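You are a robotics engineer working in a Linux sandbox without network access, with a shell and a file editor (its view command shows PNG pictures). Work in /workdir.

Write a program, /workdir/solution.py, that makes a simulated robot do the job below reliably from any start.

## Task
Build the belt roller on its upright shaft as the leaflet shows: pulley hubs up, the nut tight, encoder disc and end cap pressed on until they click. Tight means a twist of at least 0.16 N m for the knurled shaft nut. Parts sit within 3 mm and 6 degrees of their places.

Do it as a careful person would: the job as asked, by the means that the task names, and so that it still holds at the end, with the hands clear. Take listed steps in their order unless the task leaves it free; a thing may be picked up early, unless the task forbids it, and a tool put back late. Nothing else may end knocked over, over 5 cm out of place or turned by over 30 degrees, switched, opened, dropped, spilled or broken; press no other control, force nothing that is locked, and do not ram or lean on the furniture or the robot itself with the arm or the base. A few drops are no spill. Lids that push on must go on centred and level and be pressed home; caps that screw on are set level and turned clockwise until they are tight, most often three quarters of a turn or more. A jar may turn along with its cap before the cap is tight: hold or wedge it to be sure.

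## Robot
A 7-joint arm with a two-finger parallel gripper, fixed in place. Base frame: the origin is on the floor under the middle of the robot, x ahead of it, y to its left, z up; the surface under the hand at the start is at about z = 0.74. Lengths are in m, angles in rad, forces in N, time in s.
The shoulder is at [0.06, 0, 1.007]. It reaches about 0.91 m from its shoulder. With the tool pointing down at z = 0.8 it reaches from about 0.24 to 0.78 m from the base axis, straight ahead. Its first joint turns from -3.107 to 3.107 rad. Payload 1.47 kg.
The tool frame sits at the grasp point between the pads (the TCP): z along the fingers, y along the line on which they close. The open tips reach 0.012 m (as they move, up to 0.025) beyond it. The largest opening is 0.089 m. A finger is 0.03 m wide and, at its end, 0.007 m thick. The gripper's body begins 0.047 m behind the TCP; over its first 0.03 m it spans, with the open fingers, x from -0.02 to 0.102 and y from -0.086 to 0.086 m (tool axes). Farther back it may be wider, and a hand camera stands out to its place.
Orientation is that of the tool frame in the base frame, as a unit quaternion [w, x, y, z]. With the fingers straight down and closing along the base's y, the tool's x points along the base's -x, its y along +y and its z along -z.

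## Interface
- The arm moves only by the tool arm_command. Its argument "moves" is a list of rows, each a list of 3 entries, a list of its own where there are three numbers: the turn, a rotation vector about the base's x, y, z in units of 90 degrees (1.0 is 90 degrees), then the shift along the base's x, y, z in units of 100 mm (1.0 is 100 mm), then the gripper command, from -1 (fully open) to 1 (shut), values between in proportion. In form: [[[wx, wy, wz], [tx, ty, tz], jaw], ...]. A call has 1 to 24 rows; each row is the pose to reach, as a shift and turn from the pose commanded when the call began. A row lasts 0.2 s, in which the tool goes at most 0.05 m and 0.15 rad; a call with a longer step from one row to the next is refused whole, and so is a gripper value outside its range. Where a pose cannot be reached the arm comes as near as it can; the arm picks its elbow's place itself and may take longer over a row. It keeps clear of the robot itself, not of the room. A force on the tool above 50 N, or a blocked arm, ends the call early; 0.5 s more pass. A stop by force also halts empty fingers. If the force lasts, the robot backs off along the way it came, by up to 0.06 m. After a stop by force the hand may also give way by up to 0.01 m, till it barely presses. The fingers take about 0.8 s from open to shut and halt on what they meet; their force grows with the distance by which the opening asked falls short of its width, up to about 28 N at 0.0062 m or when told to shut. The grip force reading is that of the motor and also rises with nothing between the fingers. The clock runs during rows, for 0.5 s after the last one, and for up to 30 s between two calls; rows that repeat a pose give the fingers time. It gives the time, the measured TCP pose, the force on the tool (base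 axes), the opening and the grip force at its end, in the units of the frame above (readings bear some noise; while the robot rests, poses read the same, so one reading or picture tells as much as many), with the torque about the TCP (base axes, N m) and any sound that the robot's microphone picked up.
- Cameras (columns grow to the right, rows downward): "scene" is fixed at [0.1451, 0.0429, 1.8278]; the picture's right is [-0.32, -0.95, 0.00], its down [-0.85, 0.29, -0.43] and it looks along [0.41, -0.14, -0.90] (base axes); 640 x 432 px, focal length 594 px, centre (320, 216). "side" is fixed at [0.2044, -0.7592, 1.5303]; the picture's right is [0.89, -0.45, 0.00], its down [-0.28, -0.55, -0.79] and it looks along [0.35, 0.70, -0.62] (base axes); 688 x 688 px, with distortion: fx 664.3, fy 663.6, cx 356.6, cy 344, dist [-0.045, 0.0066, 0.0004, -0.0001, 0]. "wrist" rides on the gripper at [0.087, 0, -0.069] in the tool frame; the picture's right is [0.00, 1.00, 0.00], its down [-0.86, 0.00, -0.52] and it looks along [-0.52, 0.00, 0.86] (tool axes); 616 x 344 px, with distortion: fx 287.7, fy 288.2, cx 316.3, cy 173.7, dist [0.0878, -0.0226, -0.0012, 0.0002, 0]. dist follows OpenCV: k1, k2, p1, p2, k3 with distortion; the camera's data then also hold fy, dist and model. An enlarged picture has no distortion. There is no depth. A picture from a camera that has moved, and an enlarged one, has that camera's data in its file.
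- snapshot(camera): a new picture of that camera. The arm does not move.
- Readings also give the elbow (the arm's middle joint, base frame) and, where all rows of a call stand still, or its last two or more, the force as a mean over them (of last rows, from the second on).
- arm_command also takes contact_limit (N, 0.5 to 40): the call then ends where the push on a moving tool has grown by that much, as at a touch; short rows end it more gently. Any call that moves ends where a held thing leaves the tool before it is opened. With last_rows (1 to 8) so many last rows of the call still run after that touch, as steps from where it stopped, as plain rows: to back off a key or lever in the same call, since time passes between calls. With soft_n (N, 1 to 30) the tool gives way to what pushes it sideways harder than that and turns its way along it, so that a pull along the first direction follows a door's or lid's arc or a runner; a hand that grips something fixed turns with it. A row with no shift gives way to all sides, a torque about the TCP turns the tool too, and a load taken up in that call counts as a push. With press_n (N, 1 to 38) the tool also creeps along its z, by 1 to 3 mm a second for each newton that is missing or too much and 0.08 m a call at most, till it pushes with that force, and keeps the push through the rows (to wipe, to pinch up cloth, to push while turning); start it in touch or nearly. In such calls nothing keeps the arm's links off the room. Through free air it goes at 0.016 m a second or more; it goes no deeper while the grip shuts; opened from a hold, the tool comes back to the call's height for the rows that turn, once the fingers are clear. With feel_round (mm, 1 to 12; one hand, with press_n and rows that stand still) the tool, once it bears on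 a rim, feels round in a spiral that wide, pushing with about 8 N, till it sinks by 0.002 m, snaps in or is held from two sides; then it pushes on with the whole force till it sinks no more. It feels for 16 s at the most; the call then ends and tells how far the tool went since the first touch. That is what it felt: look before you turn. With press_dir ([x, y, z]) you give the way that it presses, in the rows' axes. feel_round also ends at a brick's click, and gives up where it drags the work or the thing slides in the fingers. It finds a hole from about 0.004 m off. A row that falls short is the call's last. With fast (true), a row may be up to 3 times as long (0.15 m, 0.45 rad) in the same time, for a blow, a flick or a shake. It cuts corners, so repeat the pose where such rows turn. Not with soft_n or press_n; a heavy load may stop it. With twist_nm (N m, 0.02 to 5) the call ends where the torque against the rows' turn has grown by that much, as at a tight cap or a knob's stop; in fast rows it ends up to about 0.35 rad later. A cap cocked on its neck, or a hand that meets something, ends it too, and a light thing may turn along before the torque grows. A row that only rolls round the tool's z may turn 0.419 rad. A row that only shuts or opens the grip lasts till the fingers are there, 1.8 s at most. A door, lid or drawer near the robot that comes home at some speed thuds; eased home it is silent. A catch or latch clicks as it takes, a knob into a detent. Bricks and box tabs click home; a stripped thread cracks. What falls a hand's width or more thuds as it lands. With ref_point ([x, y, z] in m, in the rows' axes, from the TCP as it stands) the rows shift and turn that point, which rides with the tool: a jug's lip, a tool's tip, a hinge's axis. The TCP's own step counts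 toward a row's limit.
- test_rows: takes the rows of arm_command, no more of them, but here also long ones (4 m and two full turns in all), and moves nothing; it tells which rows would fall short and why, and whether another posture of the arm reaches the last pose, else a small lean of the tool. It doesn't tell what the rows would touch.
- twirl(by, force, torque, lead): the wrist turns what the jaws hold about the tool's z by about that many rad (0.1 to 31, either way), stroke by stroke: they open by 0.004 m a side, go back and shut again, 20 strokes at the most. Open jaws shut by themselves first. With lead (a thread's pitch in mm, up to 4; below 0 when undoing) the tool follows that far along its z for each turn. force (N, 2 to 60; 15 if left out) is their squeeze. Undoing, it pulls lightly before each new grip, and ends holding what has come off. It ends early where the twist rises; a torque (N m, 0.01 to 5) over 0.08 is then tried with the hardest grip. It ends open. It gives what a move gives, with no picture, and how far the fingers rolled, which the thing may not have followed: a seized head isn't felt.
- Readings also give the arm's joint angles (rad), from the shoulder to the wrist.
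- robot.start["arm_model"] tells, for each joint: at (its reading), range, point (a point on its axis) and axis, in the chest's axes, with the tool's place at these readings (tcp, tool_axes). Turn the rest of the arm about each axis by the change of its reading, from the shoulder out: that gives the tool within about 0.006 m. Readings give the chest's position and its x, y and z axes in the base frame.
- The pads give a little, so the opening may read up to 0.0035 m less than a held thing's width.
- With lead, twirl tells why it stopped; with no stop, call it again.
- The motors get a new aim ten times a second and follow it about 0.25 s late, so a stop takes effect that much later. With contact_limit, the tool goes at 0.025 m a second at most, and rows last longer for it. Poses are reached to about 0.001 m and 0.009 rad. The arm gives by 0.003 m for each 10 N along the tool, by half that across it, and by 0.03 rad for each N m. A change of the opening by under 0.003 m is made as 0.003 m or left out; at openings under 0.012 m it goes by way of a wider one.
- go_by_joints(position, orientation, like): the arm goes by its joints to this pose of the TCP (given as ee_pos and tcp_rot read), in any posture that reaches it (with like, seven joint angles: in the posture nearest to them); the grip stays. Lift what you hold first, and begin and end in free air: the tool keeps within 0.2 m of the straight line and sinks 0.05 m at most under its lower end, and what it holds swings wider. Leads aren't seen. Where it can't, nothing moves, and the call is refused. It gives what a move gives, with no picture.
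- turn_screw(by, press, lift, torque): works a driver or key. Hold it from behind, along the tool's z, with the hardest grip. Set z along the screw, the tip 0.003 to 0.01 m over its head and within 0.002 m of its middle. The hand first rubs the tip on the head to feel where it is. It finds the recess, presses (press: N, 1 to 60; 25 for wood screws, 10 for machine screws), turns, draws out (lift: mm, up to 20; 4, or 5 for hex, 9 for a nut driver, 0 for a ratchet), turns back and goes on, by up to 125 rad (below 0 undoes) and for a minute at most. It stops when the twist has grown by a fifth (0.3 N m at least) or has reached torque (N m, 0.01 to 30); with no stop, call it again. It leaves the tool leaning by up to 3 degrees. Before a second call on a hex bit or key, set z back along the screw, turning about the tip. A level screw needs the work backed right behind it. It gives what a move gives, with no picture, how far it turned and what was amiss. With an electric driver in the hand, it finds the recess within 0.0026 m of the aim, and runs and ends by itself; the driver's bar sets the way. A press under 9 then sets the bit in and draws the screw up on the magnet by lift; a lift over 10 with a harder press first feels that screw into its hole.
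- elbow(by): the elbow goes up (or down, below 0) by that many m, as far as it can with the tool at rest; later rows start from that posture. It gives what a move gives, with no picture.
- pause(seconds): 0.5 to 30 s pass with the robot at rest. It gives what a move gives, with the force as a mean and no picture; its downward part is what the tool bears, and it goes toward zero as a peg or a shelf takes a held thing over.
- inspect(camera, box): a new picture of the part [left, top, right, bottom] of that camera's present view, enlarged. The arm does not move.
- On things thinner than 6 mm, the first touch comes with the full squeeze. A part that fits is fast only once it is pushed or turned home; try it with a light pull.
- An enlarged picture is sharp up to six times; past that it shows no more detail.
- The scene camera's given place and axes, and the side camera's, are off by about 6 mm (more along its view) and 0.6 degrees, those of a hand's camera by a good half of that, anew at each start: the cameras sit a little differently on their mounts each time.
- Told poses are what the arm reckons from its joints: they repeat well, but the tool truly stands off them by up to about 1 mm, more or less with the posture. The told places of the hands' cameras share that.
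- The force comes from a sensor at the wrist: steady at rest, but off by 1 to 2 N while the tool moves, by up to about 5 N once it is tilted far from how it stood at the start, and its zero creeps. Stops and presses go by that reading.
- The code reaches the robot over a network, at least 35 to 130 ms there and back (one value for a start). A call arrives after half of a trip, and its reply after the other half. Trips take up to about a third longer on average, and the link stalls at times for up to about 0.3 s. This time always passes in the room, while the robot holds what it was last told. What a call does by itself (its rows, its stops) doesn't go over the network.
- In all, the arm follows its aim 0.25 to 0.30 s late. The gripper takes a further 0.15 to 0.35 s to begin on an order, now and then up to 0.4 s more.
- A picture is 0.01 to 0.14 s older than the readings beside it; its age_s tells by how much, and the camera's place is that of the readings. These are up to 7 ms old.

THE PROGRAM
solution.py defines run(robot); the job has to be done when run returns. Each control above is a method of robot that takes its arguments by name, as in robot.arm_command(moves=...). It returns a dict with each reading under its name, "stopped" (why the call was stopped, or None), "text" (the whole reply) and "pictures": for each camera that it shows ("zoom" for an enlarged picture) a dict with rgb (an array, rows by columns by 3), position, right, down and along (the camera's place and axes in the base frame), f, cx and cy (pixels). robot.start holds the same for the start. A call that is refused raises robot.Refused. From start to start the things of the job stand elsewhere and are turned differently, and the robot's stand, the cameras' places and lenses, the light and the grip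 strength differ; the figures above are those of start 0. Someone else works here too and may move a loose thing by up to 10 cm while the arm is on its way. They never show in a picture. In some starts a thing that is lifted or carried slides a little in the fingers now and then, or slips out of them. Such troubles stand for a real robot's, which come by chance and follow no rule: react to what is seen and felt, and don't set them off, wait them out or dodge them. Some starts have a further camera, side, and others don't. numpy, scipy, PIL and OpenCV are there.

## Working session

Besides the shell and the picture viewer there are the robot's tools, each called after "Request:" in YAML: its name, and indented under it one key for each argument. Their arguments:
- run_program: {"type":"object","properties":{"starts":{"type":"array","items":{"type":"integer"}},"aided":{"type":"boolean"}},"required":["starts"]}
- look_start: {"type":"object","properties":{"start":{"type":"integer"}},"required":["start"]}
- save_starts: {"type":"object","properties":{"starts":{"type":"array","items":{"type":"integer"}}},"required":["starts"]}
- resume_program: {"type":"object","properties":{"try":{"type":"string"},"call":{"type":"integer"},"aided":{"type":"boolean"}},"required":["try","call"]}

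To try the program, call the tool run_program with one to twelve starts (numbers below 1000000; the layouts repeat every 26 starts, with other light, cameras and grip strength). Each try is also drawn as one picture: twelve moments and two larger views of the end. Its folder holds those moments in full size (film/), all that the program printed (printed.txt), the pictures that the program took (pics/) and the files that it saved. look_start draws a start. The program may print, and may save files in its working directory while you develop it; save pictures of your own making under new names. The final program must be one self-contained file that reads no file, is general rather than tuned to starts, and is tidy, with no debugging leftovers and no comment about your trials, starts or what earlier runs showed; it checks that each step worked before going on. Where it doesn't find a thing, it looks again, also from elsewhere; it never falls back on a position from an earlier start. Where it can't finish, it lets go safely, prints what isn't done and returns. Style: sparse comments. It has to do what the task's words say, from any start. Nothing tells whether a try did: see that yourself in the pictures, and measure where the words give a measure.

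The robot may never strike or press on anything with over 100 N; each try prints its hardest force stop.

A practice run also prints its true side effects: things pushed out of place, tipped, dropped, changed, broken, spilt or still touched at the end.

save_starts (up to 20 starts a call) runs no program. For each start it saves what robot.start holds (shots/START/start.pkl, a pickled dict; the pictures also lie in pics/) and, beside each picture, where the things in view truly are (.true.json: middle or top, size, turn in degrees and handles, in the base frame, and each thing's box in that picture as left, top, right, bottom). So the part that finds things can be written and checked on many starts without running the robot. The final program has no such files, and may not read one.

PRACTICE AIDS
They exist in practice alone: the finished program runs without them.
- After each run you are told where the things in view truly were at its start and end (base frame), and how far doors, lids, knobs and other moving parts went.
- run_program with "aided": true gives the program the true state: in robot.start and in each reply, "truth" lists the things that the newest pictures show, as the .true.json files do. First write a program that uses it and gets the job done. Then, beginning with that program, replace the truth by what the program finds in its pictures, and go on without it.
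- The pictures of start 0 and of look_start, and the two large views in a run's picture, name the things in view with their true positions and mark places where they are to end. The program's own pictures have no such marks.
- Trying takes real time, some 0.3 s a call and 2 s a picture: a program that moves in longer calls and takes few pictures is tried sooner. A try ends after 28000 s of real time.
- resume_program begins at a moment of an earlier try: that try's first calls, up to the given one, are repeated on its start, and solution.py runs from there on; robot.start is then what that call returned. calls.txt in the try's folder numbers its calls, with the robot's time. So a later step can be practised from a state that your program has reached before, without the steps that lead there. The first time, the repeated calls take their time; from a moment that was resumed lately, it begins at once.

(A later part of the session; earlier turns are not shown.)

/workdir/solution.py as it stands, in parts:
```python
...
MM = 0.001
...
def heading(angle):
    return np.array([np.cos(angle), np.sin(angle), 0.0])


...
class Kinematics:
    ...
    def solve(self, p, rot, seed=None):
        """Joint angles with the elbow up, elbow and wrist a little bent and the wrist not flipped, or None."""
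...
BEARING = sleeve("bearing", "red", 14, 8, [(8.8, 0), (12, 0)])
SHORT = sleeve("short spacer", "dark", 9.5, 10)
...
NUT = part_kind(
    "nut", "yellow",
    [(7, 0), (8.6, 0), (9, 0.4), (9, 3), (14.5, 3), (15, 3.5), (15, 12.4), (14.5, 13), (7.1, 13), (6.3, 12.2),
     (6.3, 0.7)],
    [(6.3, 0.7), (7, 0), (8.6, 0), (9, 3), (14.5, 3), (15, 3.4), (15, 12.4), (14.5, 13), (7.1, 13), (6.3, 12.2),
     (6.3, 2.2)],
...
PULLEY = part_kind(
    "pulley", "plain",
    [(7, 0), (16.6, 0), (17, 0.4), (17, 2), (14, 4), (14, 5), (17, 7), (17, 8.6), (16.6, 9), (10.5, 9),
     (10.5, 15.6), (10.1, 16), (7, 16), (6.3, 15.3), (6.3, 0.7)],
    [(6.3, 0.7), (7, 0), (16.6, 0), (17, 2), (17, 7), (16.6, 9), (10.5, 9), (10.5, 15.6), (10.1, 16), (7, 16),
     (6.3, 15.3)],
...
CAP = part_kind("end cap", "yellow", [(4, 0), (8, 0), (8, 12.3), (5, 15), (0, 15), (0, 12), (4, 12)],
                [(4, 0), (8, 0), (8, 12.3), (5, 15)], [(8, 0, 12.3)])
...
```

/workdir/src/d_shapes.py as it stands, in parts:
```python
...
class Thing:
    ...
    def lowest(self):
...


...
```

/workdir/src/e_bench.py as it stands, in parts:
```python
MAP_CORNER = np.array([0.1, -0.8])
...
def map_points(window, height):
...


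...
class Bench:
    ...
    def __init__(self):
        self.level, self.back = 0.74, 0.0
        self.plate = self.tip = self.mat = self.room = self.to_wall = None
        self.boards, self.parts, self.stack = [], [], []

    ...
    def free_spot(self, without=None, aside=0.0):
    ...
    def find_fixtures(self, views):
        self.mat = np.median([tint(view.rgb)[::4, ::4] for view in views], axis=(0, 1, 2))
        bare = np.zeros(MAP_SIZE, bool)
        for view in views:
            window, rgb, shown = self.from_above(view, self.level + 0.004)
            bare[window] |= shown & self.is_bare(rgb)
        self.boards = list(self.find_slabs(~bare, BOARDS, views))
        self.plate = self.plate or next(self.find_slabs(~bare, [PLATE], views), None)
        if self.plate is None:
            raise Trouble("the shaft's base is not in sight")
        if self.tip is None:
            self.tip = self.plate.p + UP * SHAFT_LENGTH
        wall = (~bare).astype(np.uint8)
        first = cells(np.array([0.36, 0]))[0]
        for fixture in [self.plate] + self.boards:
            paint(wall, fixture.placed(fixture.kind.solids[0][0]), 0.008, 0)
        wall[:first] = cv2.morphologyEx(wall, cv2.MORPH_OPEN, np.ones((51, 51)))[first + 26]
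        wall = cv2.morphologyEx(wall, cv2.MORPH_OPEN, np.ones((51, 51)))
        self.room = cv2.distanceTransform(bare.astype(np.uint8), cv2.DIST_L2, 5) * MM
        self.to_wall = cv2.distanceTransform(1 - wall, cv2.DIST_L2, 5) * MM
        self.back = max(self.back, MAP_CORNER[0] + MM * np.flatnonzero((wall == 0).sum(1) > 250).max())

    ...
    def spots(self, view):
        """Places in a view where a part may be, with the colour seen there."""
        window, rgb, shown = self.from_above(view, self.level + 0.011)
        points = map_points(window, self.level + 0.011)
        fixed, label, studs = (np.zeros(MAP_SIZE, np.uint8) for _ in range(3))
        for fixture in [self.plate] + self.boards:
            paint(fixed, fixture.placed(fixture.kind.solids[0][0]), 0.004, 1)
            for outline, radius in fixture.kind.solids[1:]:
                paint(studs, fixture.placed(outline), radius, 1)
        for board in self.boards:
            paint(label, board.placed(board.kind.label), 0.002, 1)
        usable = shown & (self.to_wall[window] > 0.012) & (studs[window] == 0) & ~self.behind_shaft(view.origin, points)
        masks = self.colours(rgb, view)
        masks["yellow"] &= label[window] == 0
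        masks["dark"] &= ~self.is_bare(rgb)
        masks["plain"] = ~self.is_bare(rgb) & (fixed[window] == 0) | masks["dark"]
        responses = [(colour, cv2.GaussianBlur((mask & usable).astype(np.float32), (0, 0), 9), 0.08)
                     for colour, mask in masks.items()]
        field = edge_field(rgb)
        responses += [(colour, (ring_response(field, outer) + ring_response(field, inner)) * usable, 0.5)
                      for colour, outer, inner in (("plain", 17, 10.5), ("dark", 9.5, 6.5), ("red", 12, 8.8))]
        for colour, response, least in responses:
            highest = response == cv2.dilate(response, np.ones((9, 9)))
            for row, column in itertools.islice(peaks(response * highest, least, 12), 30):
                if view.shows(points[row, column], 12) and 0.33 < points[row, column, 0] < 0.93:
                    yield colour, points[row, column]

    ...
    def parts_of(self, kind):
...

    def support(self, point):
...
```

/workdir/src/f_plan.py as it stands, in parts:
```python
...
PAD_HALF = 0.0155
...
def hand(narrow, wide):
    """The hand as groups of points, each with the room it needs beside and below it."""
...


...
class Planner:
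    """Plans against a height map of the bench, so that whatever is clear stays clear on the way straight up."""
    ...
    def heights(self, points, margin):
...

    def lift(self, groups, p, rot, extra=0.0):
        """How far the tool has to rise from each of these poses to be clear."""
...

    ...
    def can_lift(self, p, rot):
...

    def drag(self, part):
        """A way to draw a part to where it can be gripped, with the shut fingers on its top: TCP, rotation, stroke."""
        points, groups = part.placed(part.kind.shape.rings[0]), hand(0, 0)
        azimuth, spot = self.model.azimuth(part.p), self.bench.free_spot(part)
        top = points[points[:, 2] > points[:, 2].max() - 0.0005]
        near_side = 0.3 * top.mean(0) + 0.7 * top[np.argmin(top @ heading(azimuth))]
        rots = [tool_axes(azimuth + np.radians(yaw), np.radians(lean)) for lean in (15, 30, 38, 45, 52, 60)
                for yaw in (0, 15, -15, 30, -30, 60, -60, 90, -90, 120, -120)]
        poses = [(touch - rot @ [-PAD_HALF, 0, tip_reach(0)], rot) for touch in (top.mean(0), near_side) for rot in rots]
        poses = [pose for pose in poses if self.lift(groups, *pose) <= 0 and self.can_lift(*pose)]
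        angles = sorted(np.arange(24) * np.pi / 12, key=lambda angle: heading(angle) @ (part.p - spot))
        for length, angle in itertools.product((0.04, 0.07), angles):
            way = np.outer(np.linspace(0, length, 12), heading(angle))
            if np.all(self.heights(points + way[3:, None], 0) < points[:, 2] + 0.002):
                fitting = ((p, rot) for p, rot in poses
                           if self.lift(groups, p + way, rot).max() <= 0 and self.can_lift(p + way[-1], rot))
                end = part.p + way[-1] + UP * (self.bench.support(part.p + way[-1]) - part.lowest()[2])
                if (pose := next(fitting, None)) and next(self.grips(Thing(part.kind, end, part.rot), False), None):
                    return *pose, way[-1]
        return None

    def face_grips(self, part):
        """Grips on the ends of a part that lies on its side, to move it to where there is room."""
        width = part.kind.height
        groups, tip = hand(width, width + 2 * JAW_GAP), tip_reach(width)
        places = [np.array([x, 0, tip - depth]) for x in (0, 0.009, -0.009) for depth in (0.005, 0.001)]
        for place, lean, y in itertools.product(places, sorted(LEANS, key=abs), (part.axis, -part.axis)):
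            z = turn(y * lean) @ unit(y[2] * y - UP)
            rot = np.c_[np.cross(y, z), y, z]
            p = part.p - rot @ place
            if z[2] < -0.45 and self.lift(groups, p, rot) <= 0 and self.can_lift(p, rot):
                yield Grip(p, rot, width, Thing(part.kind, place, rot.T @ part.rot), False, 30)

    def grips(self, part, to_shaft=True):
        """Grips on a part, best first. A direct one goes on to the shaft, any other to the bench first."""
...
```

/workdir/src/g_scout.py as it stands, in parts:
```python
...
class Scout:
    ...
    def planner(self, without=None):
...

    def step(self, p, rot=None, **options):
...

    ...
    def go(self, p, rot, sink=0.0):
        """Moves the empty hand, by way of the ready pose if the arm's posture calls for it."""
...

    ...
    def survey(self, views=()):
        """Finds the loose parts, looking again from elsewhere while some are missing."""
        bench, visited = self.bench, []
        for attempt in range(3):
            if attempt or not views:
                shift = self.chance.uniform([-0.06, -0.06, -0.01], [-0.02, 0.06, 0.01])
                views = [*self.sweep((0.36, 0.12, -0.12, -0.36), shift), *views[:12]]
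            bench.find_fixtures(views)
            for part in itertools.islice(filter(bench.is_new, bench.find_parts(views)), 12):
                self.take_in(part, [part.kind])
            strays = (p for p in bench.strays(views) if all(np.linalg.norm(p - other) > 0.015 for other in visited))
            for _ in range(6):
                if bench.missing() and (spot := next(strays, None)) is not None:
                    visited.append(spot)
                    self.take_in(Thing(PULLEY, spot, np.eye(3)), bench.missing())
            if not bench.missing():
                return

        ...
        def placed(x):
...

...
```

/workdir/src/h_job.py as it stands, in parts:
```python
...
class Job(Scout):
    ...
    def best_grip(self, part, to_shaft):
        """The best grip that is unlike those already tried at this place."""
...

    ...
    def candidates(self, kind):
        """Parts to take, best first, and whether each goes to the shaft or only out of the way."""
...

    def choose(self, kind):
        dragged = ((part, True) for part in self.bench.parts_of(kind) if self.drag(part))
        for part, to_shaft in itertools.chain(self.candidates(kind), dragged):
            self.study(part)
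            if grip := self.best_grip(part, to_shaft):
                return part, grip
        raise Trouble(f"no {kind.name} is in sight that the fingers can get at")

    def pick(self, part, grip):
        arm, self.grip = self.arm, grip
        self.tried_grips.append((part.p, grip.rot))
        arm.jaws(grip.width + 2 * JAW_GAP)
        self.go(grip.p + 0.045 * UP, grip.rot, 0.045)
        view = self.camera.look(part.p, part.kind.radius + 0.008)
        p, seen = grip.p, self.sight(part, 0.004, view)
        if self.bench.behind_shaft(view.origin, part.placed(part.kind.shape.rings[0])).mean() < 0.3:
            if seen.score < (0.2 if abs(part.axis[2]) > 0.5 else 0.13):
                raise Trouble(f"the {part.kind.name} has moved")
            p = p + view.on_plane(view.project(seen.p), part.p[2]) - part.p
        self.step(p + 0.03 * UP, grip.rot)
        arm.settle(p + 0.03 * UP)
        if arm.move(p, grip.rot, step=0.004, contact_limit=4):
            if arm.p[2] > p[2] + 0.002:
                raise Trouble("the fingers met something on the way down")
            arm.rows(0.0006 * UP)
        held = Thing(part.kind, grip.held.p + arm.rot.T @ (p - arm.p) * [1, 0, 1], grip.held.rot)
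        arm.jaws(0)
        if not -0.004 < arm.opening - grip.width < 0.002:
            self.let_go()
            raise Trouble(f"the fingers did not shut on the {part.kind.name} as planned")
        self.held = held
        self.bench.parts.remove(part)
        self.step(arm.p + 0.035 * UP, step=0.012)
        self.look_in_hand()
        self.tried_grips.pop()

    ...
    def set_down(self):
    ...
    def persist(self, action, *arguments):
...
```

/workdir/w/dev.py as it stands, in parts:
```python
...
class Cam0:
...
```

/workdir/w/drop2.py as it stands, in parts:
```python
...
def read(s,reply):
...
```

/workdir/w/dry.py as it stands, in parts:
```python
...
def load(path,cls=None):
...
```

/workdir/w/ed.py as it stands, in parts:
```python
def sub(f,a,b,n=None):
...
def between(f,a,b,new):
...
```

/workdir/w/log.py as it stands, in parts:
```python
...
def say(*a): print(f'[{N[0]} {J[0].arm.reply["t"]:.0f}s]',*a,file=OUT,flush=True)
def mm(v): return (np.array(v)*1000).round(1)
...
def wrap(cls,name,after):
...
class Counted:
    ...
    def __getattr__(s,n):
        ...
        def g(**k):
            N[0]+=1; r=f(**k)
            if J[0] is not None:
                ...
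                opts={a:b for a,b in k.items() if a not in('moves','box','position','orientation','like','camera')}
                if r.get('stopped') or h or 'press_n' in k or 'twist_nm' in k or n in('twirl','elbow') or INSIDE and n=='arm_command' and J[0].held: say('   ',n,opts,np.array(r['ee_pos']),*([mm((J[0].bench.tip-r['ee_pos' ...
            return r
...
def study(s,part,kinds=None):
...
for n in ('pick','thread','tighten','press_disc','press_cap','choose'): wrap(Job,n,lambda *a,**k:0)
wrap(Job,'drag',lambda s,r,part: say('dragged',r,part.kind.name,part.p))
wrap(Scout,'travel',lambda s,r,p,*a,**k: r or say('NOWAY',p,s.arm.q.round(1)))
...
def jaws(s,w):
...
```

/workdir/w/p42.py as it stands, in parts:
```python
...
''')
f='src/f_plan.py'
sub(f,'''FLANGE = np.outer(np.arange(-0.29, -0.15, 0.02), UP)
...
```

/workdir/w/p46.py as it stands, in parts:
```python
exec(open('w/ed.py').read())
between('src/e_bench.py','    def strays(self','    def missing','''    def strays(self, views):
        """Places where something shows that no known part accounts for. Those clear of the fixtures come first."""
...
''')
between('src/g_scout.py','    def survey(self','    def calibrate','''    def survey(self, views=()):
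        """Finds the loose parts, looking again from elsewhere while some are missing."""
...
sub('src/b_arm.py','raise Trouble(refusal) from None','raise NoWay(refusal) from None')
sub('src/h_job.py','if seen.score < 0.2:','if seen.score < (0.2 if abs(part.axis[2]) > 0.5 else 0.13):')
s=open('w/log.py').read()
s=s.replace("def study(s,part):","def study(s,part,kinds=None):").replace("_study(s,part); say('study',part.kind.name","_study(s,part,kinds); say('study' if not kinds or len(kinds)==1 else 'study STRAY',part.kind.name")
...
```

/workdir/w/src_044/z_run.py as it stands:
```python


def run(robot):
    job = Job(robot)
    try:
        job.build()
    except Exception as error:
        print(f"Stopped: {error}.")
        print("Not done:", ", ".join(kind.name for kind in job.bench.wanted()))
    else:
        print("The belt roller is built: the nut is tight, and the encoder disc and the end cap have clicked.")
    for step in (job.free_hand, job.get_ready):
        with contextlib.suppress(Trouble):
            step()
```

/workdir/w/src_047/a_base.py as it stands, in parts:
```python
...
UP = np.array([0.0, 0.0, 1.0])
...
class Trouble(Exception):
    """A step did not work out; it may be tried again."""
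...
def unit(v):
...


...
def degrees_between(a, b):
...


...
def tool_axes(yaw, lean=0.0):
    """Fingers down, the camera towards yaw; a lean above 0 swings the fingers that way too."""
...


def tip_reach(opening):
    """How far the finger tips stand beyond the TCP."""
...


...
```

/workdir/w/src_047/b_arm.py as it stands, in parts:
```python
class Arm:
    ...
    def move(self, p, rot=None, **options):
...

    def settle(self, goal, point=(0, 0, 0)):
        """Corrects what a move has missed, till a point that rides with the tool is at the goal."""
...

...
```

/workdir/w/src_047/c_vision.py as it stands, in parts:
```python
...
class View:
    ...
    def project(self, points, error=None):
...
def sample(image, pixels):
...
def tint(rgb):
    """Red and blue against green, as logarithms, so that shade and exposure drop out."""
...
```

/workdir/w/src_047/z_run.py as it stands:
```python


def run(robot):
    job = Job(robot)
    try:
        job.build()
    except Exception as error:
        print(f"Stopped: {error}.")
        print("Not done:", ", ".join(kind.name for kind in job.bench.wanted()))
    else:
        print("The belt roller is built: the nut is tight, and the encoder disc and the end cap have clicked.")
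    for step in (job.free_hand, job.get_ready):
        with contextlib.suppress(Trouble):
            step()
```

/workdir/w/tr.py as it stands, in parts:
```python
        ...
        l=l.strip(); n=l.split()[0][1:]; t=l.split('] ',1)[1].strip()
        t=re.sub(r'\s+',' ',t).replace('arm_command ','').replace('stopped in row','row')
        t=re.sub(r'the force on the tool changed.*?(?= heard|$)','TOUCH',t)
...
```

```bash
cd /workdir; for s in 156 157 164; do echo == $s; grep -E "DROP|GAVE|LIMIT|plan drag|dragged|study |set down|TROUBLE in (choose|pick|look|step|hover|thread)|SHUT|on shaft|heard|hover|contact_limit.: (10|4)" runs/049_start$s/trace.txt | sed 's/^\[\([0-9]*\) [0-9]*s\]/\1/; s/stopped in row/row/; s/the force on the tool.*/TOUCH/; s/arm_command//; s/  */ /g' | grep -v "study \(pulley\|bearing\|short\|long\).*moved \[ *-\?0\.[0-9]* *-\?0\.[0-9]* " | cut -c1-125 | awk '{k=$0; sub(/^[0-9]+ /,"",k); if (k!=p) print; p=k}' | head -62; done
```

```text
== 156
101 plan drag bearing [ 0.4717 -0.2267 0.7438] (52, array([10.4, 38.6, 0. ]))
106 {'contact_limit': 4} [ 0.4632 -0.2315 0.7729] F [ 1.1 2.3 -0.6] open 0.0 row 15: TOUCH
108 dragged True bearing [ 0.4825 -0.1883 0.7438]
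111 {} [ 0.4732 -0.0988 0.8809] F [-0.1 0.9 0.2] open 0.0887 heard: thud
166 plan drag short spacer [0.5184 0.0153 0.7448] (15, array([ -0., -40., 0.]))
171 {'contact_limit': 4} [0.5231 0.0226 0.7762] F [-0.1 0.9 0.8] open 0.0 row 15: TOUCH
173 dragged True short spacer [ 0.5177 -0.0251 0.7448]
233 plan drag pulley [0.5906 0.2273 0.7478] (45, array([-20. , -34.6, 0. ]))
237 {'contact_limit': 4} [0.5897 0.2209 0.7825] F [-0.4 0.6 0.6] open 0.0 row 16: TOUCH
239 dragged True pulley [0.5704 0.1925 0.7478]
299 study end cap [0.5717 0.0511 0.7473] moved [-0. 0.8 0. ] score 0.75 tilt 0
299 plan drag end cap [0.5717 0.0511 0.7473] (30, array([-20. , -34.6, 0. ]))
303 {'contact_limit': 4} [0.5721 0.052 0.7833] F [0.5 0.4 0.7] open 0.0 row 15: TOUCH
305 dragged True end cap [0.5521 0.0171 0.7473]
364 plan drag long spacer [ 0.6282 -0.4224 0.7508] (60, array([-20. , 34.6, 0. ]))
370 {'contact_limit': 4} [ 0.6157 -0.4278 0.7852] F [1.1 2.8 0.3] open 0.0 row 16: TOUCH
372 dragged True long spacer [ 0.6081 -0.3884 0.7508]
431 study nut [ 0.7238 -0.1297 0.7463] moved [-0.2 -0.1 0. ] score 0.47 tilt 0
445 {} [ 0.5736 -0.0949 0.9551] [60.3 28.8] F [ 0.1 0.8 -0. ] open 0.0339 heard: thud
446 DROP nut [ 0.5751 -0.0846 0.9325]
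481 study nut [ 0.5799 -0.0986 0.7463] moved [-0.6 0.2 0. ] score 0.45 tilt 0
492 study nut [ 0.5799 -0.0984 0.7463] moved [-0. 0.2 0. ] score 0.44 tilt 0
507 {} [ 0.7061 -0.0912 0.9564] [-73.5 35.7] F [-0.6 0.2 0.3] open 0.0336 heard: thud
508 DROP nut [ 0.7082 -0.0906 0.9304]
548 study nut [ 0.7081 -0.0912 0.7463] moved [-0. -0. 0.] score 0.47 tilt 0
555 study encoder disc [0.5152 0.0742 0.7458] moved [-0.1 -0. 0. ] score 0.52 tilt 0
568 {} [ 0.5926 -0.004 1.0157] [ 34.8 -54. ] F [0.5 1.9 0.2] open 0.02 heard: thud
569 pause {'seconds': 1.5} [ 0.5926 -0.004 1.0157] F [0.5 1.9 0.2] open 0.02 heard: thud, thud
569 DROP encoder disc [ 0.6004 -0.002 0.9943]
903 TROUBLE in choose no encoder disc is in sight that the fingers can get at
1263 LIMIT
== 157
104 plan drag bearing [ 0.6203 -0.0165 0.7435] (52, array([-38.6, 10.4, 0. ]))
108 {'contact_limit': 4} [ 0.6156 -0.025 0.7724] F [ 0.3 -0.5 0.2] open 0.0 row 15: TOUCH
110 dragged True bearing [ 0.5816 -0.0058 0.7435]
123 plan drag short spacer [ 0.5723 -0.195 0.7445] (30, array([-20. , 34.6, 0. ]))
131 dragged True short spacer [ 0.5723 -0.195 0.7445]
134 {} [ 0.5573 -0.1045 0.8811] F [ 0.2 -0. 0.1] open 0.0889 heard: thud
503 plan drag pulley [ 0.5311 -0.0996 0.7475] (60, array([-20. , 34.6, 0. ]))
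508 {'contact_limit': 4} [ 0.5221 -0.1103 0.7796] F [0.1 0. 0.7] open 0.0 row 16: TOUCH
510 dragged True pulley [ 0.5114 -0.0646 0.7475]
512 {} [0.4776 0.0201 0.8844] F [ 0.4 -0. -0.2] open 0.0889 heard: thud
879 study end cap [ 0.5436 -0.2683 0.747 ] moved [-0.1 0.6 0. ] score 0.74 tilt 0
879 plan drag end cap [ 0.5436 -0.2683 0.747 ] (45, array([-10.4, 38.6, 0. ]))
883 {'contact_limit': 4} [ 0.5382 -0.2717 0.782 ] F [-0.3 -0.2 0.8] open 0.0 row 16: TOUCH
885 dragged True end cap [ 0.5334 -0.2298 0.747 ]
1216 plan drag long spacer [ 0.6616 -0.3948 0.7505] (15, array([-34.6, 20. , 0. ]))
1220 dragged True long spacer [ 0.6616 -0.3948 0.7505]
1226 LIMIT
== 164
101 plan drag bearing [0.4761 0.0062 0.7441] (60, array([-28.3, -28.3, 0. ]))
105 {'contact_limit': 4} [ 0.4694 -0.0058 0.7719] F [ 0.4 -0.6 0.7] open 0.0 row 16: TOUCH
107 dragged True bearing [ 0.448 -0.022 0.7441]
114 study bearing [ 0.4485 -0.0207 0.7441] moved [0.5 1.4 0. ] score 0.57 tilt 0
120 plan drag short spacer [ 0.5339 -0.2591 0.7451] (15, array([-20. , 34.6, 0. ]))
127 {'contact_limit': 4} [ 0.5384 -0.2668 0.7763] F [-0.4 0. 1. ] open 0.0 row 16: TOUCH
129 dragged True short spacer [ 0.5136 -0.2249 0.7451]
182 study bearing [ 0.728 -0.2893 0.7521] moved [-0.1 -1.1 0. ] score 0.57 tilt 0
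189 plan drag pulley [0.7529 0.0676 0.7481] (30, array([-28.3, -28.3, 0. ]))
193 {'contact_limit': 4} [0.7539 0.0664 0.7835] F [-1. 0.1 -0.2] open 0.0 row 15: TOUCH
195 dragged True pulley [0.7248 0.0392 0.7481]
254 study end cap [ 0.469 -0.1167 0.7476] moved [0.2 0.5 0. ] score 0.78 tilt 0
254 plan drag end cap [ 0.469 -0.1167 0.7476] (45, array([20. , 34.6, 0. ]))
258 {'contact_limit': 4} [ 0.4643 -0.1214 0.7831] F [-0.3 -0.8 0.9] open 0.0 row 15: TOUCH
260 dragged True end cap [ 0.4885 -0.0822 0.7476]
321 plan drag long spacer [ 0.711 -0.0878 0.7511] (52, array([-20. , 34.6, 0. ]))
326 {'contact_limit': 4} [ 0.7099 -0.0975 0.7868] F [-0.6 -0.6 0.4] open 0.0 row 15: TOUCH
328 dragged True long spacer [ 0.691 -0.0531 0.7511]
332 {} [0.6872 0.0253 0.8944] F [-0.7 -0.7 -0.1] open 0.089 heard: thud
419 study nut [ 0.5896 -0.0551 0.7534] moved [-0.1 -0.3 -0.2] score 0.48 tilt 49
440 {} [ 0.6948 -0.0785 0.9744] [-67.6 29.3] F [-1.2 -0.5 -0.5] open 0.0339 heard: thud
441 DROP nut [ 0.7032 -0.0838 0.9484]
477 study nut [ 0.7027 -0.0849 0.7466] moved [-0.5 -0.8 0. ] score 0.49 tilt 0
496 study nut [ 0.7027 -0.0848 0.7466] moved [-0. 0. 0.] score 0.49 tilt 0
512 {} [0.6294 0.003 0.9377] [ 14.8 -44. ] F [-0.2 -0.7 -0.7] open 0.0336 heard: thud
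513 DROP nut [ 0.6195 -0.0107 0.9171]
570 study nut [ 0.4759 -0.0069 0.7551] moved [-0.1 0.3 -0. ] score 0.37 tilt 90
576 study encoder disc [ 0.4997 -0.1962 0.7461] moved [ 0.2 -0. 0. ] score 0.58 tilt 0
591 {} [ 0.7179 -0.0606 0.971 ] [-88.9 10.4] F [-0.1 -1.2 -0.4] open 0.0195 heard: thud
592 DROP encoder disc [ 0.7241 -0.0643 0.9496]
629 study encoder disc [ 0.7297 -0.0694 0.7461] moved [-0.3 -0.9 0. ] score 0.57 tilt 0
636 study nut [ 0.4759 -0.007 0.7551] moved [-0. -0.1 0. ] score 0.38 tilt 90
643 study encoder disc [ 0.7294 -0.0691 0.7461] moved [-0.3 0.3 0. ] score 0.52 tilt 0
659 {} [ 0.5677 -0.0547 0.9213] [49.9 -4.9] F [-0.1 -1.6 -0.2] open 0.0198 heard: thud
660 DROP encoder disc [ 0.585 -0.0496 0.9032]
695 study encoder disc [ 0.5601 -0.0482 0.7461] moved [-0.3 -0.5 0. ] score 0.59 tilt 0
711 study nut [ 0.4761 -0.0067 0.7551] moved [ 0.1 0.3 -0. ] score 0.38 tilt 90
717 study encoder disc [ 0.5602 -0.048 0.7461] moved [0.1 0.1 0. ] score 0.59 tilt 0
736 {} [ 0.6664 -0.0699 0.9601] [-39. 9.3] F [ 0.4 -1.9 -0.2] open 0.0195 heard: thud
737 DROP encoder disc [ 0.6739 -0.0636 0.9399]
782 study nut [ 0.4759 -0.0068 0.755 ] moved [-0.1 -0.1 -0. ] score 0.38 tilt 90
790 study encoder disc [ 0.7114 -0.047 0.7461] moved [ 0.7 -1.1 -5. ] score 0.53 tilt 0
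798 study encoder disc [ 0.7113 -0.0469 0.7461] moved [-0. 0.1 0. ] score 0.52 tilt 0
812 {} [ 0.6887 -0.0422 0.9746] [-56.7 -10.8] F [ 0.3 -1.4 -0.4] open 0.0195 heard: thud
813 DROP encoder disc [ 0.6914 -0.0437 0.9478]
858 study nut [ 0.4759 -0.007 0.7551] moved [-0.1 -0.2 0. ] score 0.38 tilt 90
866 study encoder disc [ 0.7086 -0.0758 0.7461] moved [-0.4 -0.3 -1.1] score 0.48 tilt 180
874 study encoder disc [ 0.7084 -0.0763 0.7461] moved [-0.2 -0.5 0. ] score 0.51 tilt 180
894 set down encoder disc [ 0.4045 -0.0852 0.7609]
908 TROUBLE in choose the encoder disc is not where it was seen
943 study encoder disc [ 0.4006 -0.1059 0.7461] moved [-0.3 -0.2 0. ] score 0.58 tilt 0
949 study nut [ 0.476 -0.007 0.7551] moved [ 0.2 -0. -0. ] score 0.38 tilt 90
955 study encoder disc [ 0.4005 -0.1059 0.7461] moved [-0.1 -0. 0. ] score 0.57 tilt 0
974 hover: low 0.9511 fall 0.0 F [ 0.3 -1.7 -0.6]
983 on shaft encoder disc -0.6
```

```bash
cd /workdir && export OMP_NUM_THREADS=1 && rm -f runs/049_start15[67]/log.pkl && python - <<'E'
exec(open('w/ed.py').read())
between('src/f_plan.py','    def drag(self','    def face_grips','''    def nudges(self, part, direction, length):
        """Strokes of the shut fingers that push a part along: the TCP's start and end, and the tool's rotation."""
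        groups, beside = hand(0, 0), Planner(self.bench, self.model)
        foot = np.r_[part.p[:2], part.lowest()[2] + 0.0025]
        for lean, yaw in itertools.product((0, 20, 35, 45, 55), (90, -90, 60, -60, 120, -120, 0, 180)):
            rot = tool_axes(np.arctan2(direction[1], direction[0]) + np.radians(yaw), np.radians(lean))
            at = foot - rot @ [-PAD_HALF * (lean > 0), 0, tip_reach(0)]
            backs, end = at - np.outer(np.arange(0.012, 0.06, 0.003), direction), at + (length - 0.015) * direction
            if self.lift(groups, end, rot) <= 0 and self.can_lift(end, rot):
                for start in backs[beside.lift(groups, backs, rot) <= 0][:1]:
                    if self.lift(groups, np.linspace(start, end, 16), rot).max() <= 0 and self.can_lift(start, rot):
                        yield start, end, rot

    def nudge(self, part):
        """A stroke that pushes a part to where it can be gripped, or None."""
        points, spot = part.placed(part.kind.shape.rings[0]), self.bench.free_spot(part)
        directions = sorted(map(heading, np.arange(24) * np.pi / 12), key=lambda way: way @ (part.p - spot))
        for length, direction in itertools.product((0.04, 0.025, 0.07), directions):
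            way = np.outer(np.linspace(0.005, length, 10), direction)
            if np.all(self.heights(points + way[:, None], 0) < points[:, 2] + 0.002):
                goal = part.p + way[-1] + UP * (self.bench.support(part.p + way[-1]) - part.lowest()[2])
                stroke = next(self.nudges(part, direction, length), None)
                if stroke and next(self.grips(Thing(part.kind, goal, part.rot), False), None):
                    return stroke
        return None

''')
between('src/h_job.py','    def drag(self','    def pick(','''    def choose(self, kind):
        for part, to_shaft in self.candidates(kind):
            self.study(part)
            if grip := self.best_grip(part, to_shaft):
                return part, grip
        for part in self.bench.parts_of(kind):
            if stroke := self.planner(part).nudge(part):
                self.push(*stroke)
                raise Trouble(f"the {kind.name} had to be pushed to an opener place")
        raise Trouble(f"no {kind.name} is in sight that the fingers can get at")

    def push(self, start, end, rot):
        arm = self.arm
        arm.jaws(0)
        self.go(start + 0.035 * UP, rot, 0.035)
        arm.settle(start + 0.035 * UP)
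        if not arm.move(start, step=0.004, contact_limit=4):
            arm.move(end, step=0.003, contact_limit=6)
        self.step(arm.p + 0.04 * UP, step=0.012)

''')
sub('w/log.py',"wrap(Job,'drag',lambda s,r,part: say('dragged',r,part.kind.name,part.p))","wrap(Job,'push',lambda s,r,a,b,rot: say('pushed',a,mm(b-a),round(degrees_between(-rot[:,2],UP)),mm(rot[:,1]/1000)))")
E
cat > w/v2.py <<'E'
def verdict2(b,t):
    P=Planner(b,MODEL,t)
    if next(P.grips(t),None): return 'ok'
    w=P.nudge(t)
    if not w: return 'none'
    return f'push lean {degrees_between(-w[2][:,2],UP):.0f} across {abs(unit(w[1]-w[0])@w[2][:,1]):.2f} stroke {((w[1]-w[0])[:2]*1000).round()}'
E
timeout 560 python w/mc.py '[25, 28, 29, 44, 75, 79, 96, 112, 116, 153, 177, 191, 197]' w/v2.py
```

```text
25 none pulley 180 off [39.  8.] D 0.67 z 0.010 near 0.037 t 2
28 push lean 55 across 0.00 stroke [-16.  59.] short spacer 90 off [67. 33.] D 0.69 z 0.000 near 0.175 t 4
29 none end cap 90 off [-37.   7.] D 0.55 z 0.010 near 1.000 t 4
44 none short spacer 0 off [36.  8.] D 0.61 z 0.010 near 0.090 t 11
75 none short spacer 0 off [ 38. -22.] D 0.67 z 0.010 near 0.065 t 10
79 push lean 35 across 0.00 stroke [  0. -46.] short spacer 90 off [50. 17.] D 0.63 z 0.000 near 0.062 t 3
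96 none nut 90 off [ 37. -24.] D 0.66 z 0.010 near 0.143 t 3
112 none pulley 0 off [212.  77.] D 0.84 z 0.000 near 0.156 t 3
116 push lean 55 across 0.87 stroke [-59. -16.] pulley 90 off [114.  35.] D 0.73 z 0.000 near 0.086 t 2
153 none short spacer 0 off [31. 19.] D 0.66 z 0.010 near 0.185 t 4
177 push lean 55 across 0.00 stroke [  0. -34.] short spacer 90 off [-54.   3.] D 0.52 z 0.000 near 0.130 t 4
191 none short spacer 0 off [32. 20.] D 0.64 z 0.010 near 0.066 t 5
197 none end cap 90 off [ 31. -10.] D 0.61 z 0.010 near 1.000 t 3
[25, 28, 29, 44, 75, 79, 96, 112, 116, 153, 177, 191, 197] 13
```

View /workdir/runs/049_start157/film.png

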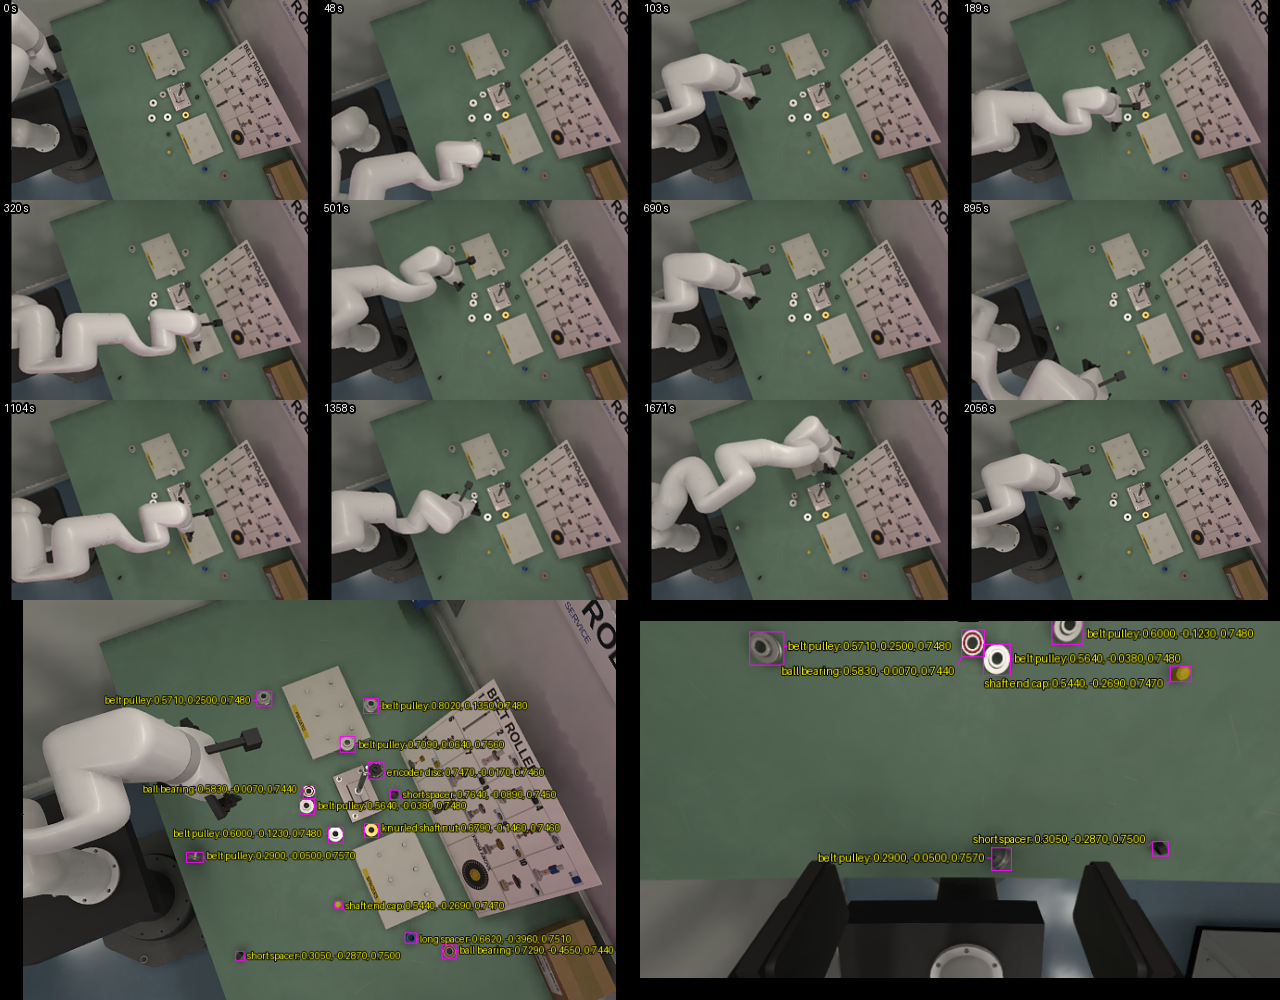

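```bash
cd /workdir && export OMP_NUM_THREADS=1 && cat > w/t48.py <<'E'
exec(open('w/dry.py').read())
out=[]
for st in range(26):
    S=pickle.load(open(f'shots/{st}/start.pkl','rb')); v=View(S['pictures']['scene'],Cam0())
    pts=map_points(np.s_[50:400,1050:1150],0.74); rgb=sample(v.rgb,v.project(pts)); t=tint(rgb)
    pts2=map_points(np.s_[50:400,450:550],0.74); t2=tint(sample(v.rgb,v.project(pts2)))
    ref=np.median(t2[200:260],axis=(0,1)); bare=(np.linalg.norm(t2-ref,axis=-1)<0.11).mean(1)>0.6
    out.append(round(0.15+0.001*np.flatnonzero(bare[:260]==0).max(),3) if (bare[:260]==0).any() else None)
print(out)
E
python w/t48.py
cat > w/v3.py <<'E'
exec(open('w/v2.py').read())
def nudges(self, part, direction, length):
    groups, beside = hand(0, 0), Planner(self.bench, self.model)
    foot = np.r_[part.p[:2], min(part.p[2]+0.002, part.lowest()[2] + 0.008)]
    for lean, yaw in itertools.product((0, 20, 35, 45, 53, 60), (90, -90, 60, -60, 120, -120, 30, -30, 150, -150, 0, 180)):
        rot = tool_axes(np.arctan2(direction[1], direction[0]) + np.radians(yaw), np.radians(lean))
        at = foot - rot @ [-PAD_HALF * (lean > 0), 0, tip_reach(0)]
        backs, end = at - np.outer(np.arange(0.012, 0.06, 0.003), direction), at + (length - 0.015) * direction
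        if self.lift(groups, end, rot) <= 0 and self.can_lift(end, rot):
            for start in backs[beside.lift(groups, backs, rot) <= 0][:1]:
                if self.lift(groups, np.linspace(start, end, 16), rot).max() <= 0 and self.can_lift(start, rot):
                    yield start, end, rot
Planner.nudges=nudges
E
timeout 500 python w/mc.py '[25, 28, 29, 44, 75, 79, 96, 112, 116, 153, 177, 191, 197]' w/v3.py
```

```text
[0.183, 0.252, 0.179, 0.2, None, 0.184, 0.186, 0.409, 0.229, 0.24, 0.195, 0.188, 0.203, 0.323, 0.246, 0.189, 0.299, 0.236, 0.196, 0.275, 0.244, 0.196, 0.329, 0.195, 0.238, 0.258]
25 none pulley 180 off [39.  8.] D 0.67 z 0.010 near 0.037 t 6
28 push lean 35 across 0.50 stroke [-24.  42.] short spacer 90 off [67. 33.] D 0.69 z 0.000 near 0.175 t 3
29 push lean 60 across 0.50 stroke [ 0. 43.] end cap 90 off [-37.   7.] D 0.55 z 0.010 near 1.000 t 3
44 push lean 60 across 0.00 stroke [ 0. 28.] short spacer 0 off [36.  8.] D 0.61 z 0.010 near 0.090 t 10
75 push lean 60 across 0.50 stroke [28. 28.] short spacer 0 off [ 38. -22.] D 0.67 z 0.010 near 0.065 t 6
79 push lean 45 across 0.00 stroke [ 0. 49.] short spacer 90 off [50. 17.] D 0.63 z 0.000 near 0.062 t 2
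96 push lean 45 across 0.50 stroke [32. 55.] nut 90 off [ 37. -24.] D 0.66 z 0.010 near 0.143 t 2
112 none pulley 0 off [212.  77.] D 0.84 z 0.000 near 0.156 t 3
116 push lean 53 across 0.87 stroke [-56. -15.] pulley 90 off [114.  35.] D 0.73 z 0.000 near 0.086 t 2
153 none short spacer 0 off [31. 19.] D 0.66 z 0.010 near 0.185 t 5
177 push lean 45 across 0.87 stroke [-12. -44.] short spacer 90 off [-54.   3.] D 0.52 z 0.000 near 0.130 t 3
191 none short spacer 0 off [32. 20.] D 0.64 z 0.010 near 0.066 t 13
197 none end cap 90 off [ 31. -10.] D 0.61 z 0.010 near 1.000 t 4
[25, 28, 29, 44, 75, 79, 96, 112, 116, 153, 177, 191, 197] 13
```

```bash
cd /workdir && export OMP_NUM_THREADS=1 && python - <<'E'
exec(open('w/ed.py').read())
sub('src/f_plan.py','''        foot = np.r_[part.p[:2], part.lowest()[2] + 0.0025]
        for lean, yaw in itertools.product((0, 20, 35, 45, 55), (90, -90, 60, -60, 120, -120, 0, 180)):
''','''        foot = np.r_[part.p[:2], part.lowest()[2] + min(2 * (part.p - part.lowest())[2] - 0.003, 0.008)]
        for lean, yaw in itertools.product((0, 20, 35, 45, 53, 60), sorted(range(-150, 181, 30), key=off_square)):
''')
sub('src/f_plan.py','''sorted(range(-150, 181, 30), key=off_square)):''','''yaws):''')
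sub('src/f_plan.py','''        groups, beside = hand(0, 0), Planner(self.bench, self.model)
''','''        groups, beside = hand(0, 0), Planner(self.bench, self.model)
        yaws = sorted(range(-150, 181, 30), key=lambda yaw: abs(abs(yaw) - 90))
''')
sub('src/e_bench.py','self.level, self.back = 0.74, 0.0','self.level, self.front, self.back = 0.74, 1.0, 0.0')
sub('src/e_bench.py','''        self.back = max(self.back,''','''        self.front = min(self.front, MAP_CORNER[0] + MM * np.argmax(bare.sum(1) > 250))
        self.back = max(self.back,''')
sub('src/e_bench.py','and 0.33 < points[row, column, 0] < 0.93:','and self.front + 0.012 < points[row, column, 0] < 0.93:')
sub('src/g_scout.py','''[-0.02, 0.06, 0.01])
''','''[-0.02, 0.06, 0.01]) - [0.07 * (attempt == 1), 0, 0]
''')
sub('src/h_job.py','had to be pushed to an opener place','had to be pushed into the open')
E
cat > w/t49.py <<'E'
exec(open('w/dry.py').read())
for path in ('runs/049_start164','runs/044_start155','runs/047_start157'):
    s,b,V,d=load(path); out=[round(b.front,3)]
    for n,pics in d['surveys'][:4]:
        b.find_fixtures([View(x,s.camera) for x in pics]); out.append(round(b.front,3))
    print(path,out); del d
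P=Planner(b,s.arm.model)
for y in (0,0.12,0.36,-0.42):
    for x in (0.30,0.34): print(x,y,s.arm.model.solve(np.array([x,y,1.03]),tool_axes(0,np.radians(15))))
E
python w/t49.py; timeout 400 python w/mc.py '[28, 29, 44, 75, 79, 96, 116, 177]' w/v2.py
cat > w/drop3.py <<'E'


RNG=np.random.default_rng()
def forced(s,part,lean,ok):
    P=s.planner(part); pts=part.placed(part.kind.shape.rings[0])
    for a in RNG.permutation(12)*np.pi/6:
        d=heading(a)
        if np.all(P.heights(pts+np.outer(np.linspace(0.005,0.05,10),d)[:,None],0)<pts[:,2]+0.002):
            for w in P.nudges(part,d,0.04):
                if degrees_between(-w[2][:,2],UP)>lean-1 and ok(d@w[2][:,0]/max(np.linalg.norm(w[2][:2,0]),1e-6)):
                    say('plan push',part.kind.name,part.p,'along x',round(d@w[2][:,0],2)); s.push(*w); part.p=part.p+0.037*d; return
def build(s):
    s.persist(s.prepare); b=s.bench; say('plan push front',b.front)
    modes=[(45,lambda c:abs(c)<0.1),(53,lambda c:c>0.9),(53,lambda c:c<-0.9),(45,lambda c:0.3<c<0.9),(45,lambda c:-0.9<c<-0.3)]
    for kind,k in zip([BEARING,SHORT,PULLEY,CAP,NUT],RNG.permutation(5)):
        part=b.parts_of(kind)[0]
        if N[0]>500: break
        try: s.study(part); forced(s,part,*modes[k]); s.study(part)
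        except Trouble: s.persist(s.survey)
    s.will_be_trapped=lambda part: False
    for kind in (SHORT,PULLEY):
        if N[0]>750: return say('LIMIT')
        s.pick(*s.choose(kind)); part_at=np.array([RNG.uniform(0.29,0.31),RNG.uniform(-0.25,0.25),b.level])
        keep=b.free_spot; b.free_spot=lambda *a,**k: part_at
        try: s.set_down()
        finally: b.free_spot=keep
        b.parts.pop(); s.persist(s.survey); say('plan push front',b.front)
        near=[p for p in b.parts if p.p[0]<0.33]
        if near:
            s.study(near[0]); g=s.best_grip(near[0],True); s.pick(near[0],g); s.set_down()
Job.build=build
E
w/mk.sh src/z_run.py w/log.py w/drop3.py; python -c "import ast;ast.parse(open('/workdir/solution.py').read())"
```

```text
runs/049_start164 [0.299, 0.269, 0.236, 0.236, 0.236]
runs/044_start155 [0.29, 0.263, 0.228, 0.228]
runs/047_start157 [0.297, 0.267, 0.245, 0.245, 0.245]
0.3 0 [-0.     -1.1254 -0.      2.7235  0.      1.2818 -0.0003]
0.34 0 [ 0.     -0.9479 -0.      2.6609  0.      1.1668 -0.0003]
0.3 0.12 [ 0.5314 -0.9641  0.0333  2.6579 -0.1159  1.2259  0.5803]
0.34 0.12 [ 0.4488 -0.8188  0.0303  2.5955 -0.1058  1.1327  0.5056]
0.3 0.36 [ 1.0636 -0.2553  0.0278  2.1703 -0.2505  1.1162  1.1887]
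0.34 0.36 [ 0.9877 -0.1892  0.0202  2.111  -0.245   1.0903  1.1071]
0.3 -0.42 [-1.1496 -0.0721 -0.0054  1.9816  0.2635  1.1379 -1.2551]
0.34 -0.42 [-1.0798 -0.0146  0.0021  1.9217  0.2559  1.1215 -1.1765]
28 push lean 35 across 0.50 stroke [-24.  42.] short spacer 90 off [67. 33.] D 0.69 z 0.000 near 0.175 t 4
29 push lean 60 across 0.50 stroke [ 0. 52.] end cap 90 off [-37.   7.] D 0.55 z 0.010 near 1.000 t 4
44 push lean 60 across 0.00 stroke [ 0. 28.] short spacer 0 off [36.  8.] D 0.61 z 0.010 near 0.090 t 13
75 push lean 60 across 0.50 stroke [28. 28.] short spacer 0 off [ 38. -22.] D 0.67 z 0.010 near 0.065 t 8
79 push lean 45 across 0.00 stroke [ 0. 49.] short spacer 90 off [50. 17.] D 0.63 z 0.000 near 0.062 t 3
96 push lean 45 across 0.50 stroke [32. 55.] nut 90 off [ 37. -24.] D 0.66 z 0.010 near 0.143 t 3
116 push lean 53 across 0.87 stroke [-56. -15.] pulley 90 off [114.  35.] D 0.73 z 0.000 near 0.086 t 2
177 push lean 45 across 0.87 stroke [-12. -44.] short spacer 90 off [-54.   3.] D 0.52 z 0.000 near 0.130 t 3
[28, 29, 44, 75, 79, 96, 116, 177] 8
```

```bash
cd /workdir && python - <<'E'
exec(open('w/ed.py').read())
sub('src/g_scout.py',' - [0.07 * (attempt == 1), 0, 0]','')
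E
w/mk.sh src/z_run.py w/log.py w/drop3.py; python -c "import ast;ast.parse(open('/workdir/solution.py').read())"
```

```text
(no output)
```

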